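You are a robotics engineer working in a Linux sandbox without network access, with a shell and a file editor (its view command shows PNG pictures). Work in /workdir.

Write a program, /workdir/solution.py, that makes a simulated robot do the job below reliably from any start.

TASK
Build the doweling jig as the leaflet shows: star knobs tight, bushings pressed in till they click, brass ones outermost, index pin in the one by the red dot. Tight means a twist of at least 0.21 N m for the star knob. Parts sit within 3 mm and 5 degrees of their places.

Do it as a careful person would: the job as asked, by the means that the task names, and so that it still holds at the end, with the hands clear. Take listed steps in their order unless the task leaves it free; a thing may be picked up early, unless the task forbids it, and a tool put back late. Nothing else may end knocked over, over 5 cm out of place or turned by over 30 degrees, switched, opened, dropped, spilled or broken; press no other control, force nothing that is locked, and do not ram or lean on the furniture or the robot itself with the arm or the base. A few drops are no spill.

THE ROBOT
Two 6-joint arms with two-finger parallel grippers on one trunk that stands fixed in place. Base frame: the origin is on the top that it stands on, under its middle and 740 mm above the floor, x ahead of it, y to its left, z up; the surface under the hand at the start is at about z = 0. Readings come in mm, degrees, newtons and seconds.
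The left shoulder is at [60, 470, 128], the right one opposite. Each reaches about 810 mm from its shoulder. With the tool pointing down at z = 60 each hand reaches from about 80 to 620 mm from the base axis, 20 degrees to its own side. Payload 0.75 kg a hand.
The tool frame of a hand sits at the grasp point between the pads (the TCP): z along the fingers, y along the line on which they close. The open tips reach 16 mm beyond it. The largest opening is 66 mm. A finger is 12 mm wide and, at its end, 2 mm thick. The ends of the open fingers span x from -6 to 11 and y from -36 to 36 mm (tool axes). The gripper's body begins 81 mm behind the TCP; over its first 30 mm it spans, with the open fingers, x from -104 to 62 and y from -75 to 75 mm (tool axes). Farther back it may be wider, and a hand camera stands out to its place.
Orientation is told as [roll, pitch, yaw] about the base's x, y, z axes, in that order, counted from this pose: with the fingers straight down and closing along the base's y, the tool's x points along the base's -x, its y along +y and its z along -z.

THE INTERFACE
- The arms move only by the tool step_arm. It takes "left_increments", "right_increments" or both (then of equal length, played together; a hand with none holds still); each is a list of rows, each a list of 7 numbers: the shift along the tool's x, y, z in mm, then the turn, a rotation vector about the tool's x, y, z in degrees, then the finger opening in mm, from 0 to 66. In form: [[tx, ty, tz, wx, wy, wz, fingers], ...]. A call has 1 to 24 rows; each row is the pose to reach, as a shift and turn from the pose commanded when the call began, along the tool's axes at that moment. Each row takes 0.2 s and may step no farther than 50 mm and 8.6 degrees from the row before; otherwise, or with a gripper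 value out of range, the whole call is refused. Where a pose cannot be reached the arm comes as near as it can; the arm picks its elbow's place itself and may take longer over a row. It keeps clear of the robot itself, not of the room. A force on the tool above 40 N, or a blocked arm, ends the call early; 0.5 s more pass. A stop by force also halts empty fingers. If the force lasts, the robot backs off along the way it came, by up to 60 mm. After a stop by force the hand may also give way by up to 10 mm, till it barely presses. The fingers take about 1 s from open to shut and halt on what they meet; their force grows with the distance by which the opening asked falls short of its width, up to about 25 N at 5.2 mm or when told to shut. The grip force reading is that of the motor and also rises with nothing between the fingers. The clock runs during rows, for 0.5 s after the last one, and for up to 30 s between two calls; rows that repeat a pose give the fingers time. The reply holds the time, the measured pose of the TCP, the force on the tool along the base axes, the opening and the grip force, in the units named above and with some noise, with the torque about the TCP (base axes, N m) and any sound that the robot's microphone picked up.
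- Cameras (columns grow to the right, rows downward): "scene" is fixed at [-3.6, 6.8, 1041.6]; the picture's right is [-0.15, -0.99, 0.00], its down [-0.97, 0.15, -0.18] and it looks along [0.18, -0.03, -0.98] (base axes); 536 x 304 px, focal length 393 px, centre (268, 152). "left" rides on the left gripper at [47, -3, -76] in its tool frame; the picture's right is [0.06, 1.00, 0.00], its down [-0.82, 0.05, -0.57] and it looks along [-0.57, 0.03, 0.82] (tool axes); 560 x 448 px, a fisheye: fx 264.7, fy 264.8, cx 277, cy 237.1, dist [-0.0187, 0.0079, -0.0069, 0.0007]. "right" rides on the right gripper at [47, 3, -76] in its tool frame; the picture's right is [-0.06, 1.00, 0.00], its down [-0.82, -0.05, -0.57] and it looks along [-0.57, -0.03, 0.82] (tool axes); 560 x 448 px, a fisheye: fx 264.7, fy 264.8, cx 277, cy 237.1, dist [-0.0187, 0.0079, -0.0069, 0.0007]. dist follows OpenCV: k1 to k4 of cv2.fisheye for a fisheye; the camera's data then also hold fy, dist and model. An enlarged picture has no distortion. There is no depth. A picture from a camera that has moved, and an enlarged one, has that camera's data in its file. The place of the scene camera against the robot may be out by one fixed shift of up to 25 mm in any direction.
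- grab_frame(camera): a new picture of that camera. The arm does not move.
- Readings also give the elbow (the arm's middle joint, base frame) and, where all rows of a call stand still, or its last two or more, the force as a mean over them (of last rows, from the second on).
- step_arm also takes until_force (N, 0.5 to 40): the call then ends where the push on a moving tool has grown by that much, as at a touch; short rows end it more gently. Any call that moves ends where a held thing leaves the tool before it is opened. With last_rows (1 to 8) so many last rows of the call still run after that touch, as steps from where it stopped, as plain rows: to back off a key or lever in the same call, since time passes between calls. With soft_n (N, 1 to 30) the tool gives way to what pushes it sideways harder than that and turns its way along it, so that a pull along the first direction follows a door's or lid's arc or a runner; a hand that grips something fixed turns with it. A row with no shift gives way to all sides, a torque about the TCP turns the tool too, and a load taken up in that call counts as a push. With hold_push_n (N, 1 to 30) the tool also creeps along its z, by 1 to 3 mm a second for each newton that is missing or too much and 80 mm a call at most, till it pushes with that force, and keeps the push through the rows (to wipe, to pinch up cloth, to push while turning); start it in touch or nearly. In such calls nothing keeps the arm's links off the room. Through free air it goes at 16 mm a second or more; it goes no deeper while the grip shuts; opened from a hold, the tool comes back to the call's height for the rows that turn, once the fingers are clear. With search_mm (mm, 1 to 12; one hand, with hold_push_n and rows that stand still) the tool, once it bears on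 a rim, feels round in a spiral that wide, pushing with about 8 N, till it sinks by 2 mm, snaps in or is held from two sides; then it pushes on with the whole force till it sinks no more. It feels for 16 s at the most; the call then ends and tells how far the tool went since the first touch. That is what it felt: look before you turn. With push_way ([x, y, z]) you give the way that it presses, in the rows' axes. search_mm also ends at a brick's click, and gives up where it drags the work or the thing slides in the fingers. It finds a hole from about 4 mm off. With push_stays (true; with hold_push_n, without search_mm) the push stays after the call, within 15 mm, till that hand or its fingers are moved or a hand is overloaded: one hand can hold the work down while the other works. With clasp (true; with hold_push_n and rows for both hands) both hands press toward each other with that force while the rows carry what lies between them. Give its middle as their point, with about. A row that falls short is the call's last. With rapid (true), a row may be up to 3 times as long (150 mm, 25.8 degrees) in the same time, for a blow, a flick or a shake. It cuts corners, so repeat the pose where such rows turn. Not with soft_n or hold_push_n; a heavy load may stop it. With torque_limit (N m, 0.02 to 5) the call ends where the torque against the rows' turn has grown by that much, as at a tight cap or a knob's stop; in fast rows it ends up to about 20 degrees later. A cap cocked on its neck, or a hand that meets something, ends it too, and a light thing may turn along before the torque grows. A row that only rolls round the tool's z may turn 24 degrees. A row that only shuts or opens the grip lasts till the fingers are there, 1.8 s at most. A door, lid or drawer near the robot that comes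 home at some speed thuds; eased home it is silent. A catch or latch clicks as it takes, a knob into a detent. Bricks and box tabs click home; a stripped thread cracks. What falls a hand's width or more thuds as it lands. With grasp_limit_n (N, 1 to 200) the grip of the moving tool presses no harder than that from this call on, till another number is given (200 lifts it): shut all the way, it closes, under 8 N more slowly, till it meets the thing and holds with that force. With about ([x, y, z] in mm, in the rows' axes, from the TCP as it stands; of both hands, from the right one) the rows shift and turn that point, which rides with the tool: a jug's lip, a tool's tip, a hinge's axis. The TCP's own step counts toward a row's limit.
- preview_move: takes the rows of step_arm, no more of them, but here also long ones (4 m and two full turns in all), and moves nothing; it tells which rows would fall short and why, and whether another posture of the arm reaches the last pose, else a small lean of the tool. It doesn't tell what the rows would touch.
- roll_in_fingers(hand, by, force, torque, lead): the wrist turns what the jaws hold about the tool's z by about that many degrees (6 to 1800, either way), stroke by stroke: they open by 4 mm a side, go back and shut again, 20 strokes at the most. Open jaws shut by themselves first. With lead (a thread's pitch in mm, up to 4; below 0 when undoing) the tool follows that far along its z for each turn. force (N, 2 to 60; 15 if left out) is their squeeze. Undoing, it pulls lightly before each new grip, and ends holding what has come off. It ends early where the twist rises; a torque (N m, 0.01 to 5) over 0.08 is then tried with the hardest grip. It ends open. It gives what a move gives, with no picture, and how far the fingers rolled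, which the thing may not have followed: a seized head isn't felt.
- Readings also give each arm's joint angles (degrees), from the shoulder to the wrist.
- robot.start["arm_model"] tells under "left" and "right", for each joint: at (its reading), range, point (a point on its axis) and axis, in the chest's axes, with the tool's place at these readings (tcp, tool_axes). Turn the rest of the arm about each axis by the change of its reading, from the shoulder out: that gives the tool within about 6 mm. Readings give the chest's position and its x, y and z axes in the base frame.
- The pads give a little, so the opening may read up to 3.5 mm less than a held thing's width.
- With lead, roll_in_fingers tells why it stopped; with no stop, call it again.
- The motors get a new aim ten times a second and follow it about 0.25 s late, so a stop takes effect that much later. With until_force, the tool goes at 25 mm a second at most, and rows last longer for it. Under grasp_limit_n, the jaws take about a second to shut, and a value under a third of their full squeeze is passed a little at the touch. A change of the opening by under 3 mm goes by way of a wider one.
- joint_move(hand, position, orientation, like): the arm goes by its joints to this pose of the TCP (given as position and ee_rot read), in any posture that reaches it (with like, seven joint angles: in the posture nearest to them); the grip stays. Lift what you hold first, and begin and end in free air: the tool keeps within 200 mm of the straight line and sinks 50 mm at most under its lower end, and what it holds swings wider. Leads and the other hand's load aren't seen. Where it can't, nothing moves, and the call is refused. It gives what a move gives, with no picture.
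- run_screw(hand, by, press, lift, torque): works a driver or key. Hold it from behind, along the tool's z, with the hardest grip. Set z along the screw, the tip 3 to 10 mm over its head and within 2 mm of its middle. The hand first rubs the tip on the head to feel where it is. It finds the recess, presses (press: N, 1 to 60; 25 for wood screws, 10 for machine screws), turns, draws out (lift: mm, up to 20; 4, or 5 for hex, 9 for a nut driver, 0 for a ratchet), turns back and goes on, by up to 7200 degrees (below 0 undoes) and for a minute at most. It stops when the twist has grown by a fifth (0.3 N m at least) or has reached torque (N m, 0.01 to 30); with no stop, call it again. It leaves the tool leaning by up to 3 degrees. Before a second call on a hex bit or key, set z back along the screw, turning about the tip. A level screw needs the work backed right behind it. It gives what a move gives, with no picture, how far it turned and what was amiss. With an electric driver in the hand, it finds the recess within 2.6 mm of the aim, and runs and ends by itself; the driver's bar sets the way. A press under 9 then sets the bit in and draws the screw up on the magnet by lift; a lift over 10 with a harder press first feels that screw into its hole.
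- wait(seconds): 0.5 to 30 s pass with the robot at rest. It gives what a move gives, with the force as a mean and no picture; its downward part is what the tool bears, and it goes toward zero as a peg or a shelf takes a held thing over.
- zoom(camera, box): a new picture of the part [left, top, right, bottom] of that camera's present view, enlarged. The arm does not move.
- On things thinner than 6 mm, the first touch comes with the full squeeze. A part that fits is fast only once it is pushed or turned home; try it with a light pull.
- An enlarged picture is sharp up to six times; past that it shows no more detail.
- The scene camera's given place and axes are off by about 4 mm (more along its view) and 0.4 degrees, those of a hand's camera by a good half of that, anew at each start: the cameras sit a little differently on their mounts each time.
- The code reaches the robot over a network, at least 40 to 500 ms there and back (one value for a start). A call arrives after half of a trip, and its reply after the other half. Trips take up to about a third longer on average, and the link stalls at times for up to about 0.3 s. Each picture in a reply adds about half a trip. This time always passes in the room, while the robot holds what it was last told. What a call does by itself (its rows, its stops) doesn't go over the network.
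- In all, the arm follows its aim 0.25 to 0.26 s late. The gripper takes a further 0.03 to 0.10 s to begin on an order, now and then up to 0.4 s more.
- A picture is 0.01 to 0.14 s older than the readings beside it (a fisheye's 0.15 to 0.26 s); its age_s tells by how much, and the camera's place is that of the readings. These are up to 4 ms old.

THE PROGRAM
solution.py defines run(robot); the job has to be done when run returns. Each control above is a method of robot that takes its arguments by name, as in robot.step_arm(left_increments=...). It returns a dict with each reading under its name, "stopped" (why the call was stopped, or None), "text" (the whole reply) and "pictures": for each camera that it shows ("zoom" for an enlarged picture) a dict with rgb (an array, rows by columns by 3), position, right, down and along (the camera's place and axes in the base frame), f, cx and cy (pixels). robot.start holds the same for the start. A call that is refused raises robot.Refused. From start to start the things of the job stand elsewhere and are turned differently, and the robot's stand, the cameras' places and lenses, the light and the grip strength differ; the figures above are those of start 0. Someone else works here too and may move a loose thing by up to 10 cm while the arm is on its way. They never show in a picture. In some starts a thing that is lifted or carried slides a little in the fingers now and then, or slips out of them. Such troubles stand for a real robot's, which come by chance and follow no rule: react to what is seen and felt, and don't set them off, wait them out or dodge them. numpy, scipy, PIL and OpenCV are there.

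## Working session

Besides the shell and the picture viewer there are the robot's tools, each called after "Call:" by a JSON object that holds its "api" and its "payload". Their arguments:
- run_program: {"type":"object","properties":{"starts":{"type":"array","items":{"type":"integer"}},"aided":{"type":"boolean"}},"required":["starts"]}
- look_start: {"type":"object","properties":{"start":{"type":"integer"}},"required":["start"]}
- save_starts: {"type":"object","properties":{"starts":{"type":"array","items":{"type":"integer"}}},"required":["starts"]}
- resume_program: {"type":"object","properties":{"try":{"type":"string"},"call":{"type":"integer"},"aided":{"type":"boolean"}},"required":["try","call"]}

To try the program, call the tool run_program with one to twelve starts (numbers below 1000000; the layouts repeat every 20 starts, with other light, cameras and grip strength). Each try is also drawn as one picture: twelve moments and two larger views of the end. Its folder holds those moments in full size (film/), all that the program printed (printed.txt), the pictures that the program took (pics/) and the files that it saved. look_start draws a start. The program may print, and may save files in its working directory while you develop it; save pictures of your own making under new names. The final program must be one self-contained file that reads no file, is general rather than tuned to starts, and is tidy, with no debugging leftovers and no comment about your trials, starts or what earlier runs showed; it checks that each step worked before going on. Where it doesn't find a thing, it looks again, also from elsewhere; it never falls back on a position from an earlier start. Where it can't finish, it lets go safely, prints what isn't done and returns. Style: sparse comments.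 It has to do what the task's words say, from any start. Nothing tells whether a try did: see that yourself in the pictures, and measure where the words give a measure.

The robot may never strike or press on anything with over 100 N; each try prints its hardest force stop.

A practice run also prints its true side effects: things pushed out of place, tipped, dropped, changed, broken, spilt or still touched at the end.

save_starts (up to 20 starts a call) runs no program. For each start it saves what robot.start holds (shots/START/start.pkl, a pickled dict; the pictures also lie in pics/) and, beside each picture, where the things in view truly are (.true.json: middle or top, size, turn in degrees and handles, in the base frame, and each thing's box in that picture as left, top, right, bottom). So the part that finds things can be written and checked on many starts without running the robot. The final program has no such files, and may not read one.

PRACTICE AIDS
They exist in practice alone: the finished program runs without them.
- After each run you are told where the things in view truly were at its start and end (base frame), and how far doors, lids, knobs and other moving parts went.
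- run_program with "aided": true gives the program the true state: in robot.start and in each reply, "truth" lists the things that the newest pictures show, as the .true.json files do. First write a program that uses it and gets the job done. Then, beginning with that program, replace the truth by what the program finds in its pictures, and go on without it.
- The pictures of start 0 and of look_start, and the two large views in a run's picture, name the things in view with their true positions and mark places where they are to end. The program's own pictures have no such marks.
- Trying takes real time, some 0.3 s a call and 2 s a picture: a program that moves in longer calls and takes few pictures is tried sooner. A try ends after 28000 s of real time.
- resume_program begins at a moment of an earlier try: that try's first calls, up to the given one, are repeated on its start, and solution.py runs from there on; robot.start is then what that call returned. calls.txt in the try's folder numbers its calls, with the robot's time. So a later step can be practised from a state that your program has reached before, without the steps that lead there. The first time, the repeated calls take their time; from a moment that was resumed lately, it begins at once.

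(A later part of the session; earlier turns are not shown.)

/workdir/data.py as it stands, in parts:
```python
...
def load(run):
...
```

```bash
cd /workdir; sed -n 30,81p exp1.py; for i in 2 3 4 5 6; do echo "--- exp$i"; cat exp$i.py; done
```

```text
            for p in parts: c.match(v, p)
            show(arm, arm.side)
        arm.go(facing([300, arm.shoulder[1] * .85, 170], 0))
    checkpoint(c, 'calibrated')
    # fence
    goal = lambda: c.fence.T @ inv(grip_of(20))
    L.go(raised(goal(), 60), opening=56, rest=2); c.match(c.picture(L), c.fence)
    L.go(raised(goal(), 25), rest=2); c.match(c.picture(L), c.fence)
    settle(L, raised(goal(), 12)); settle(L, goal())
    c.match(c.picture(L), c.fence)
    L.fingers(0); print('width', L.opening)
    c.fence.hand_to(L, doubt([.5, 1, .3], [.5, .5, .5])); L.held = c.fence
    c.match(c.picture(L), c.fence)
    L.go(raised(L.T, 30), 12, rest=2); c.fence.loosen([.3, .3, .5], [.5, 2, .3])
    c.match(c.picture(L), c.fence); print(gap(grip_of(20), c.fence.local), L.force)
    site = flat(250, 0, FENCE_H, 0)
    L.go(raised(site @ inv(c.fence.local), 25), rest=2); c.fence.loosen([.3, .3, .5], [.5, 2, .3])
    c.match(c.picture(L), c.fence); print(gap(grip_of(20), c.fence.local), L.force)
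    settle(L, raised(site @ inv(c.fence.local), 5))
    L.go(raised(site @ inv(c.fence.local), -3), 4, touching=True); print('down', c.fence.T[:3, 3], L.force)
    L.fingers(56); c.fence.hand_to(None, doubt([1, 1, 2], [1, 1, 1])); L.held = None; c.fence.rests(FENCE_H)
    L.go(raised(L.T, 60), rest=2); c.match(c.picture(L), c.fence); print(c.fence.T[:3, 3], yaw_of(c.fence.T))
    checkpoint(c, 'fence')
    # plate
    goal = lambda: c.plate.T @ inv(grip_of(10))
    L.go(raised(L.T, 30), opening=66)
    L.go(raised(goal(), 100), rest=2); c.match(c.picture(L), c.plate)
    L.go(raised(goal(), 25), rest=2); c.match(c.picture(L), c.plate)
    settle(L, raised(goal(), 13)); settle(L, goal())
    c.match(c.picture(L), c.plate)
    L.fingers(0); print('width', L.opening)
    c.plate.hand_to(L, doubt([.5, 1, .3], [.5, .5, .5])); L.held = c.plate
    c.match(c.picture(L), c.plate)
    L.go(raised(L.T, 75), 12, rest=2); c.plate.loosen([.3, .3, .5], [.5, 2, .3])
    c.match(c.picture(L), c.plate); print(gap(grip_of(10), c.plate.local), L.force)
    seat = lambda: c.fence.T @ pose([0, -STUD_Y, PLATE_H]) @ inv(c.plate.local)
    for h in (55, 30):
        L.go(raised(seat(), h), rest=2); c.plate.loosen([.2, .2, .2], [.3, .5, .1])
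        v = c.picture(L); c.match(v, c.plate); c.match(v, c.fence); print(gap(grip_of(10), c.plate.local), L.force)
    settle(L, raised(seat(), 26))
    v = c.picture(L); c.match(v, c.plate); c.match(v, c.fence)
    settle(L, raised(seat(), 25))
    checkpoint(c, 'plate_over')
    for h in (22, 19, 15, 8, 2, -3):
        L.go(raised(seat(), h), 4, touching=True); g = gap(seat(), L.T); print(h, g[:3], g[3:] / DEG, L.force)
        if h in (19, 8, -3):
            c.plate.loosen([.2, .2, .2], [.3, 1, .1]); c.fence.loosen([.3, .3, 0], [0, 0, .2]); v = c.picture(L); c.match(v, c.plate); c.match(v, c.fence)
    L.fingers(66); L.held = None; c.plate.put(c.fence, pose([0, -STUD_Y, PLATE_H]), doubt([.3, .3, .2], .1))
    L.go(raised(L.T, 70), rest=2); v = c.picture(L); c.match(v, c.plate); c.match(v, c.fence)
    checkpoint(c, 'plate')
    print(os.path.exists('/workdir/src'), os.getcwd())
def run(robot): dev_run(robot, body)
--- exp2
def body(robot):
    c = Cell(robot); R = c.right
    R.go(facing([250, -30, 100], 30), rest=3)
    mode = int(round(robot.start['right_position'][0] * 10)) % 1000
    rng = np.random.default_rng(0)
    cmd = R.q + R.lag
    def step(d, n):
        nonlocal cmd
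        o = inv(R.chain(cmd)[0]); rows = []
        for k in range(1, n + 1):
            g = gap(np.eye(4), o @ R.chain(cmd + d * k / n)[0]); rows.append([*map(float, g[:3]), *map(float, g[3:] / DEG), 66.])
        cmd = cmd + d; T0 = R.chain(R.q)[0]; q0 = R.q
        c.call('step_arm', right_increments=rows + rows[-1:])
        T1, J = R.chain(R.q); g = gap(T0, T1); j = abs(d).argmax()
        est = g[5] / J[5, 5] if j == 5 else g[:3] @ J[:3, j] / (J[:3, j] @ J[:3, j])
        return est / DEG, np.linalg.norm(g[:3] - J[:3, j] * est)
    for j, s, n in ((4, .1, 12), (3, .1, 12), (0, .06, 12), (2, .14, 12), (1, .2, 14)):
        for sign in (1, -1):
            out = np.array([step(np.eye(6)[j] * s * sign * DEG, 1) for _ in range(n)])
            print('j', j, 'step', s * sign, out[:, 0], 'off %.2f' % out[:, 1].mean())
    for j in (4, 3):
        for n in (1, 3):
            for size in (.3, .45, .6):
                print('j', j, 'rows', n, 'size', size, np.array([step(np.eye(6)[j] * size * sg * DEG, n)[0] for sg in (1, -1, 1, -1)]))
def run(robot): dev_run(robot, body)
--- exp3
def body(robot):
    c = restore('/workdir/runs/007_start12/ck_plate.pkl'); L, R = c.left, c.right
    for w, x in zip(c.washers, (STUD_X, -STUD_X)):
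        pick(c, L, w, 5, 0, 34)
        stud = lambda: c.fence.T @ pose([x, 0, STUD_H])
        goal, tip = hover(c, L, w, WASHER_H, stud, -90, (c.plate, c.fence))
        L.dip(goal(-4), tip(), touching=True); report(L, goal(), tip(), 'dip')
        w.loosen([.3, .1, .3], [1, 3, 1]); c.match(c.picture(L, corners(w)), w)
        L.go(goal(-8), 3, touching=True); report(L, goal(), tip(), 'down')
        L.fingers(34); L.held = None; w.put(c.fence, pose([x, 0, PLATE_H + WASHER_H]), doubt([.3, .3, .3], .3))
        L.go(raised(L.T, 25), 12, rest=2); c.match(c.picture(L, corners(w)), w)
    L.go(raised(L.T, 60)); L.go(facing([280, 330, 170], 0))
    checkpoint(c, 'washers')
    k = c.knobs[0]; x = STUD_X
    h = yaw_of(k.T) % 60
    pick(c, R, k, 16, h, 46, x=0)
    stud = lambda: c.fence.T @ pose([x, 0, STUD_H])
    goal, tip = hover(c, R, k, KNOB_H, stud, 58, (c.plate, c.fence))
    checkpoint(c, 'knob_over')
    R.dip(goal(-3), tip(), touching=True); report(R, goal(), tip(), 'dip')
    k.loosen([.3, .1, .3], [1, 3, 1]); c.match(c.picture(R, corners(k)), k)
    R.go(goal(-6), 3, touching=True); report(R, goal(), tip(), 'down')
    checkpoint(c, 'knob_on')
    for i in range(2):
        r = c.call('roll_in_fingers', hand='right', by=720, force=20, torque=0.3, lead=1.25); print(r['text']); report(R, goal(), tip(), 'rolled')
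        c.picture(R)
def run(robot): dev_run(robot, body)
--- exp4
def spin(c, arm, deg, rate=24, **k):
    n = int(np.ceil(abs(deg) / rate)); rows = [[0, 0, 0, 0, 0, float(deg * i / n), arm.asked] for i in range(1, n + 1)]
    r = c.call('step_arm', **{arm.side + '_increments': rows + rows[-1:]}, **k)
    print('  #%d spin' % TAP.n, round(deg), 'roll %.1f' % arm.roll(arm.T), arm.T[:3, 3], 'F', arm.force, 'M', r[arm.side + '_moment'], 'w', arm.opening, 't', r['t'])
    return r
def body(robot):
    global VERBOSE
    c = restore('/workdir/runs/009_start12/ck_knob_over.pkl'); L, R = c.left, c.right; k = c.knobs[0]; x = STUD_X
    stud = lambda: c.fence.T @ pose([x, 0, STUD_H])
    goal = lambda h=0: raised(poised(k.local, [0, 0, -KNOB_H], stud()[:3, 3], UP, 58), h); tip = lambda: apply(k.local, [0, 0, -KNOB_H])
    R.dip(goal(-3), tip(), touching=True); report(R, goal(), tip(), 'dip')
    for i in range(8):
        r = spin(c, R, R.roll(R.T) + 160, torque_limit=0.3)
        R.fingers(46); R.held = None; k.put(c.fence, pose([x, 0, STUD_H + KNOB_H - 3]), doubt([.3, .3, 2], [1, 1, 10]))
        c.fence.loosen([2, 2, 0], [0, 0, 3])
        v = c.picture(R); c.match(v, c.plate); print('jig', c.fence.T[:3, 3], yaw_of(c.fence.T))
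        print([(t['name'][:6], t['centre'], t['yaw']) for t in truths('star knob', TAP.last) + truths('beech jig fence', TAP.last)])
        if r['stopped']: break
        spin(c, R, R.roll(R.T) - 160)
        T = facing(stud()[:3, 3] + [0, 0, 21 - i], lean_and_heading(R.T)[1])
        R.go(T); R.aim(T, np.array([0, 0, 5.])); report(R, T, [0, 0, 0], 'regrip')
        R.fingers(0)
        checkpoint(c, 'stroke%d' % i)
def run(robot): dev_run(robot, body)
--- exp5
def body(robot):
    c = restore('/workdir/runs/010_start12/ck_stroke4.pkl'); L, R = c.left, c.right
    for a in c.arms: a.forget_command()
    def st(tag):
        print('#%d' % TAP.n, tag, 'roll %.1f' % R.roll(R.T), 'lag %.2f' % ((R.command - R.q)[5] / DEG), R.T[:3, 3], 'F', R.force, 'Mz', R.twist, 'w', R.opening, [(t['centre'], t['yaw']) for t in truths('star knob', TAP.last)[:1] + truths('beech jig fence', TAP.last)])
    R.spin(R.roll(R.T) + 100); st('pre')
    for i in range(14):
        R.spin(4, 2); c.picture(R) if i % 3 == 2 else 0; st('step')
def run(robot): dev_run(robot, body)
--- exp6
def body(robot):
    c = restore('/workdir/runs/010_start12/ck_stroke4.pkl'); L, R = c.left, c.right
    c.call('wait', seconds=.5); R.asked = 46; R.held = None
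    for a in c.arms: a.forget_command()
    c.fence.put(None, flat(248, 10, 30, -4.6), doubt([2, 2, .2], [.1, .1, 1]))
    R.go(raised(R.T, 60)); v = c.picture(R); c.match(v, c.plate); c.match(v, c.fence)
    L.go(facing([250, 130, 100], -90))
    def st(tag):
        print('   ', tag, [(t['centre'], t['yaw'], t['tilt']) for t in truths('drilled jig plate', TAP.last)], [(t['centre'], t['tilt']) for t in truths('steel drill bushing', TAP.last) if t['centre'][1] > -100])
    for b, x, head in ((c.steel[0], 16, 0), (c.steel[1], -16, 90)):
        pick(c, R, b, 7, 10, 28, also=(c.block,))
        seat = lambda: c.plate.T @ pose([x, SEAT_Y, 0])
        goal, tip = hover(c, R, b, BUSHING_H, seat, yaw_of(c.plate.T) + head, (c.plate, c.fence))
        checkpoint(c, 'bush%d' % head)
        R.dip(goal(-4), tip(), touching=True); report(R, goal(), tip(), 'dip'); c.picture(R); st('')
        R.go(goal(-8), 3, touching=True); report(R, goal(), tip(), 'down'); c.picture(R); st('')
        for F in (0.1, 5, 10, 15, 20):
            depth = (apply(R.T, tip()) - apply(goal(), tip()))[2]
            R.go(goal(max(-12, depth - 3)), 2, push=F); report(R, goal(), tip(), 'push %d' % F); c.picture(R); st('')
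        R.go(R.T, touching=False); R.fingers(28); R.held = None; b.put(c.plate, pose([x, SEAT_Y, HEAD_H]), doubt([.1, .1, 2], .3))
        R.go(raised(R.T, 20), 8, rest=2); c.fence.loosen([2, 2, 0], [0, 0, 1]); v = c.picture(R); c.match(v, c.plate); c.match(v, c.fence)
        c.match(c.picture(R, corners(b)), b); print('height', b.local[2, 3]); st('end')
    checkpoint(c, 'two')
    pick(c, R, c.pin, 13, 10, 28)
def run(robot): dev_run(robot, body)
```

```bash
cd /workdir; for r in 009_start12 010_start12 011_start12 012_start12; do echo "--- $r"; grep -v "stops so far" runs/$r/printed.txt | cut -c1-170 | tail -42; done | head -150; python -c "
import pickle;s=pickle.load(open('shots/0/start.pkl','rb'));print(s['arm_model']['left']['range'],s['arm_model']['left']['at'])"
```

```text
--- 009_start12
right_position: [360.5, 10.9, 59.5]
right_ee_rot: [-0.1, 6.0, -104.7]
right_contact_force: [0.2, -3.4, 3.7]
right_mean force: [0.63, -2.14, 3.86]
right_moment: [0.04, 0.06, -0.03]
right_gripper_width: 65.7
right_grip_force: 0.1
right_joint angles: [57.3, 43.8, 0.0, 54.8, 2.0, 75.6, 161.6]
right_elbow: [195.0, -259.0, 303.0]
chest position: [-0.1, 0.0, 128.0]
chest axes: [[1.0, 0.0, 0.0], [0.0, 1.0, 0.0], [0.0, 0.0, 1.0]]
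fingers rolled: 221.0
strokes: 6
  #180 rolled [ 10.8    3.13 -17.98] [ -1.26  -0.9  164.17] F [ 0.2 -3.4  3.7] w 65.7
  #182 roll_in_fingers STOP: the arm has no room for the strokes
  #182 roll_in_fingers: fingers rolled: 49.0
strokes: 4
stopped: the arm has no room for the strokes
t: 380.1
left_position: [280.3, 333.9, 170.4]
left_ee_rot: [1.1, 0.0, -1.5]
left_contact_force: [1.1, -0.9, 0.3]
left_moment: [-0.03, 0.01, 0.02]
left_gripper_width: 33.8
left_grip_force: 0.1
left_joint angles: [32.4, -17.3, 0.0, 119.3, -0.9, 78.6, 31.0]
left_elbow: [33.0, 487.0, 432.2]
right_position: [348.9, 18.5, 60.5]
right_ee_rot: [1.0, 5.7, -91.7]
right_contact_force: [5.3, 7.6, 3.0]
right_moment: [-0.34, 0.17, 0.02]
right_gripper_width: 26.1
right_grip_force: 18.5
right_joint angles: [58.7, 44.1, 0.0, 54.2, 2.1, 76.3, 150.0]
right_elbow: [191.0, -255.0, 302.1]
chest position: [-0.1, 0.0, 128.0]
chest axes: [[1.0, 0.0, 0.0], [0.0, 1.0, 0.0], [0.0, 0.0, 1.0]]
fingers rolled: 49.0
strokes: 4
stopped: the arm has no room for the strokes
  #182 rolled [ -0.57  10.52 -16.82] [ -0.82  -0.88 151.25] F [5.3 7.6 3. ] w 26.1
calls 183 sim 380 s real 310 s cpu 4 s
--- 010_start12
  #178 spin 160 roll -159.6 [357.92  -0.67  71.41] F [ -6.5 -11.1   1.2] M [0.35, -0.26, 0.01] w 28.6 t 278.9
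  #180 match plate ok  q0.94 n153 s1 [-0.61  1.31  0.05]
jig [249.35  -0.23  29.08] 0.6195226058848275
[('star k', [357.0, 0.0, 63.0], -12.0), ('star k', [127.0, -293.0, 12.0], 125.0), ('beech ', [249.0, -1.0, 26.0], 0.0)]
  #181 spin -320 roll 159.7 [357.79  -0.85  66.45] F [5.7 8.  2.9] M [-0.3, 0.18, -0.03] w 45.5 t 284.2
  #187 regrip [ 0.83  0.76 10.96] [-0.07  0.85 -0.13] F [ 1.8  2.7 -2.2] w 45.5
CHECKPOINT stroke0 call 188 t 295.1
  #189 spin 320 roll -159.3 [361.54   1.31  84.59] F [ 4.4  5.5 -0.9] M [0.13, -0.12, 0.05] w 28.8 t 298.8
  #191 match plate ok  q0.94 n152 s2 [2.23 0.95 0.04]
jig [251.62   0.68  29.08] 0.08708528135792107
[('star k', [360.0, 0.0, 62.0], 44.0), ('star k', [127.0, -293.0, 12.0], 125.0), ('beech ', [252.0, 0.0, 26.0], 0.0)]
  #192 spin -320 roll 159.7 [359.17   2.72  85.68] F [ 3.7  5.9 -1.2] M [0.03, -0.04, -0.02] w 45.7 t 304.1
  #198 regrip [-0.41 -2.84 -6.08] [-0.78 -0.57 -0.69] F [ -9.9 -16.5  -2. ] w 45.7
CHECKPOINT stroke1 call 199 t 315.1
  #200 spin 321 roll -159.7 [359.48  -0.84  66.04] F [ -8.3 -13.3   0.1] M [0.24, 0.05, 0.06] w 31.0 t 318.8
  #202 match plate ok  q0.95 n156 s0 [-0.04  0.49  0.2 ]
jig [251.56   1.16  29.08] 0.16823785429443622
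[('star k', [360.0, 0.0, 61.0], 84.0), ('star k', [127.0, -293.0, 12.0], 125.0), ('beech ', [252.0, 0.0, 26.0], 0.0)]
  #203 spin -320 roll 159.7 [360.55   0.29  65.55] F [6.8 9.8 2.6] M [-0.25, 0.28, -0.01] w 46.1 t 324.2
  #209 regrip [-0.29  2.03  6.37] [-0.28  0.78 -0.54] F [11.2 20.   1.9] w 46.1
CHECKPOINT stroke2 call 210 t 335.1
  #211 spin 320 roll -159.5 [358.99   1.67  76.89] F [ 0.9 -0.2 -0.4] M [0.19, 0.12, 0.07] w 30.4 t 338.8
  #213 match plate ok  q0.94 n159 s0 [-1.07  0.44 -0.04]
jig [250.5    1.58  29.08] 0.26345524976800916
[('star k', [358.0, 1.0, 60.0], 120.0), ('star k', [127.0, -293.0, 12.0], 125.0), ('beech ', [250.0, 1.0, 26.0], 0.0)]
  #214 spin -320 roll 159.7 [358.63   3.17  78.86] F [ 8.1 12.6  0.5] M [-0.2, 0.29, -0.02] w 45.5 t 344.1
  #219 regrip [-0.37 -1.31 -6.84] [-0.82 -0.39 -2.  ] F [-0.2 -0.3 -0.2] w 45.5
CHECKPOINT stroke3 call 220 t 353.6
  #221 spin 322 roll -159.6 [357.92  -0.17  61.49] F [ 8.5 12.9  6.2] M [-0.22, 0.45, 0.04] w 28.3 t 357.2
  #223 match plate ok  q0.94 n153 s0 [-0.7   0.31  0.07]
jig [249.83   1.88  29.09] 0.22181365978955547
[('star k', [358.0, 1.0, 59.0], 161.0), ('star k', [127.0, -293.0, 12.0], 125.0), ('beech ', [250.0, 1.0, 26.0], 0.0)]
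  #224 spin -320 roll 160.0 [356.77  -0.19  61.85] F [-10.2 -16.6  -2. ] M [0.22, -0.24, 0.01] w 46.3 t 362.6
  #230 regrip [-0.08  0.8  -0.02] [-0.03  0.74 -2.2 ] F [ 8.1 11.4 -1.9] w 46.3
CHECKPOINT stroke4 call 231 t 373.5
  #232 step_arm STOP: stopped in row 15 (right hand): the torque grew by the amount asked; the commanded pose is now the measured one
  #232 step_arm: stopped in row 15 (right hand): the torque grew by the amount asked; the commanded pose is now the measured one
  #232 spin 322 roll -141.5 [356.34   0.76  70.32] F [-7.1 -9.9 -0.6] M [0.34, -0.37, -0.02] w 32.9 t 377.2
  #234 match plate ok  q1.00 n172 s21 [-2.67  8.87  0.21]
jig [247.98  10.41  29.1 ] -4.557713406483926
[('star k', [356.0, 1.0, 58.0], -141.0), ('star k', [127.0, -293.0, 12.0], 125.0), ('beech ', [248.0, 10.0, 26.0], -5.0)]
calls 234 sim 378 s real 116 s cpu 2 s
--- 011_start12
#232 pre roll -99.4 lag 0.63 [357.39   1.18  69.64] F [ 1.5 -1.2  1. ] Mz 0.06 w 32.9 [([357.0, 1.0, 59.0], -100.0), ([249.0, 1.0, 27.0], 1.0)]
#233 step roll -103.0 lag 1.01 [357.31   0.87  69.98] F [-4.7 -8.4 -1.2] Mz 0.07 w 32.9 [([356.0, 1.0, 59.0], -104.0), ([249.0, 1.0, 27.0], 0.0)]
#234 step roll -107.1 lag 0.92 [357.01   0.67  70.49] F [-4.5 -7.8 -0.8] Mz 0.1 w 32.9 [([356.0, 1.0, 60.0], -108.0), ([248.0, 1.0, 27.0], 0.0)]
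#236 step roll -110.7 lag 1.38 [357.26   0.58  71.08] F [-4.4 -8.3  0.4] Mz 0.15 w 32.9 [([356.0, 1.0, 60.0], -112.0), ([248.0, 1.0, 28.0], 0.0)]
#237 step roll -114.5 lag 1.52 [356.95   0.87  71.12] F [-3.8 -5.6  0. ] Mz 0.19 w 32.9 [([356.0, 1.0, 60.0], -115.0), ([248.0, 1.0, 28.0], 0.0)]
#238 step roll -118.3 lag 1.76 [356.84   0.96  71.3 ] F [-2.  -3.7  0.4] Mz 0.25 w 32.9 [([356.0, 1.0, 61.0], -119.0), ([248.0, 1.0, 28.0], 0.0)]
#240 step roll -122.3 lag 1.74 [356.95   1.16  71.82] F [-2.9 -6.6  1.1] Mz 0.29 w 32.9 [([356.0, 1.0, 61.0], -123.0), ([248.0, 1.0, 28.0], 0.0)]
#241 step roll -125.8 lag 2.18 [356.67   1.26  72.01] F [-1.  -3.6 -4. ] Mz 0.35 w 32.9 [([356.0, 2.0, 61.0], -127.0), ([248.0, 2.0, 28.0], 0.0)]
#242 step roll -130.6 lag 1.40 [356.67   1.26  72.11] F [-0.2 -2.7 -2.5] Mz 0.22 w 32.9 [([356.0, 2.0, 61.0], -131.0), ([249.0, 10.0, 28.0], -4.0)]
#244 step roll -133.8 lag 2.22 [357.23   1.32  72.24] F [7.  9.5 0.7] Mz 0.39 w 32.9 [([356.0, 2.0, 61.0], -135.0), ([249.0, 13.0, 28.0], -6.0)]
#245 step roll -137.0 lag 3.01 [356.66   1.37  72.28] F [ 4.9  5.1 -2. ] Mz 0.47 w 32.9 [([356.0, 2.0, 61.0], -138.0), ([249.0, 13.0, 28.0], -6.0)]
#246 step roll -142.8 lag 1.22 [356.67   1.36  72.29] F [ 4.1  6.2 -2.2] Mz 0.17 w 32.9 [([356.0, 2.0, 62.0], -143.0), ([251.0, 23.0, 28.0], -11.0)]
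#248 step roll -147.0 lag 1.01 [356.96   1.31  72.26] F [-0.9 -2.3 -2.9] Mz 0.19 w 32.9 [([356.0, 2.0, 62.0], -148.0), ([253.0, 31.0, 28.0], -15.0)]
#249 step roll -150.9 lag 1.09 [356.58   1.46  72.5 ] F [-0.4 -1.8 -3.2] Mz 0.15 w 32.9 [([356.0, 2.0, 62.0], -152.0), ([255.0, 37.0, 29.0], -19.0)]
#250 step roll -154.3 lag 1.74 [356.86   2.07  72.35] F [ 4.8  5.9 -0.9] Mz 0.31 w 32.9 [([356.0, 2.0, 62.0], -155.0), ([257.0, 43.0, 29.0], -22.0)]
calls 250 sim 399 s real 43 s cpu 1 s
--- 012_start12
  grip [ 0.4  -0.27  0.43] [ -0.03   0.31 -60.82]
  #293 match steel drill bushing1 ok  q0.84 n273 s0 [ 0.    0.02 -0.17]
  grip [ 0.41 -0.26  0.26] [ -0.2    0.2  -60.82] 15.8
  #296 match plate ok  q0.95 n248 s3 [-0.01 -0.01 -0.56]
  #296 match fence ok  q0.50 n31 s3 [0.   0.15 0.26]
  #298 match steel drill bushing1 ok  q0.89 n242 s1 [ 0.   -0.07  0.09]
  #298 match plate ok  q0.98 n180 s5 [ 0.11 -0.18 -0.27]
  #298 match fence BAD none [0. 0. 0.]
  aim False 5 [ 0.08 -0.16  0.01]
  #303 hover [ 0.1  -0.45  1.04] [-0.04 -0.31 -0.04] F [-3.5 -5.8 -0.6] w 15.8
CHECKPOINT bush90 call 303 t 476.5
  #304 dip [-0.06 -1.56 -4.09] [-0.19  0.29  0.34] F [ -4.3 -11.2   0. ] w 15.8
     [([247.0, -2.0, 36.0], -5.0, 2)] [([259.0, -22.0, 48.0], 25), ([230.0, -17.0, 48.0], 1)]
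  #306 down [ 0.    0.1  -7.38] [-0.03 -0.01  0.02] F [0.4 2.1 5.5] w 15.8
     [([247.0, 0.0, 36.0], -5.0, 0)] [([260.0, -20.0, 49.0], 24), ([230.0, -16.0, 45.0], 0)]
  #308 push 0 [  0.05   0.15 -10.95] [-0.04  0.09 -0.  ] F [1.  2.5 5.2] w 15.8
     [([247.0, 0.0, 36.0], -5.0, 0)] [([260.0, -20.0, 49.0], 24), ([230.0, -16.0, 42.0], 0)]
  #310 step_arm: heard: snap
  #310 push 5 [ -0.07   0.   -11.78] [-0.06 -0.01 -0.12] F [ 3.4  8.1 12.1] w 15.8
     [([247.0, -1.0, 36.0], -5.0, 0)] [([260.0, -20.0, 49.0], 24), ([230.0, -16.0, 41.0], 0)]
  #312 push 10 [ -0.06  -0.05 -11.85] [-0.05  0.09 -0.11] F [ -4.9 -12.7   5.9] w 15.8
     [([247.0, -1.0, 36.0], -5.0, 0)] [([260.0, -20.0, 49.0], 24), ([230.0, -16.0, 41.0], 0)]
  #314 push 15 [ -0.14  -0.   -11.92] [-0.04  0.19 -0.11] F [-0.3  0.1 13.3] w 15.8
     [([247.0, -1.0, 36.0], -5.0, 0)] [([260.0, -20.0, 49.0], 24), ([230.0, -16.0, 41.0], 0)]
  #316 push 20 [ -0.16  -0.05 -12.16] [-0.05  0.09 -0.11] F [ 0.7  1.3 18.7] w 15.8
     [([247.0, -1.0, 36.0], -5.0, 0)] [([260.0, -20.0, 49.0], 24), ([230.0, -16.0, 40.0], 0)]
  #321 match plate ok  q0.98 n250 s1 [ 0.3  -0.    0.24]
  #321 match fence BAD none [0. 0. 0.]
  #322 match steel drill bushing1 ok  q0.93 n226 s0 [-0.1  -0.01  0.09]
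height 9.09501580756786
    end [([247.0, 0.0, 36.0], -5.0, 0)] [([260.0, -20.0, 49.0], 24), ([230.0, -15.0, 41.0], 0)]
CHECKPOINT two call 322 t 492.4
  #326 match pin ok  q0.63 n238 s3 [-0.79 -0.41 -0.73]
  aim True 0 [-0.05  0.02  0.  ]
  #328 grasp [-0.18  0.4  -1.23] [-0.06  0.18 -0.03] F [1.9 0.6 5.7] w 27.7
  #329 match pin ok  q0.58 n346 s1 [ 0.1   0.08 -0.26]
  #330 shut [-0.32  0.04 -2.06] [ 0.18  0.13 -0.02] F [-0.2 -0.3  5.7] w 13.5
  #331 match pin ok  q0.54 n240 s1 [ 0.34 -0.12 -0.23]
  grip [ 0.6  -0.32  1.82] [  0.33  -0.03 -10.02]
  #334 match pin ok  q0.52 n240 s0 [-0.   -0.02 -0.05]
  grip [ 0.6  -0.34  1.77] [  0.35  -0.07 -10.02] 13.5
calls 334 sim 510 s real 195 s cpu 4 s
[[-175.0, 175.0], [-104.0, 70.0], [0.0, 0.0], [2.0, 178.0], [-175.0, 175.0], [-105.0, 126.0], [-175.0, 175.0]] [63.69, 38.66, 0.0, 33.22, 0.03, 109.14, 63.39]
```

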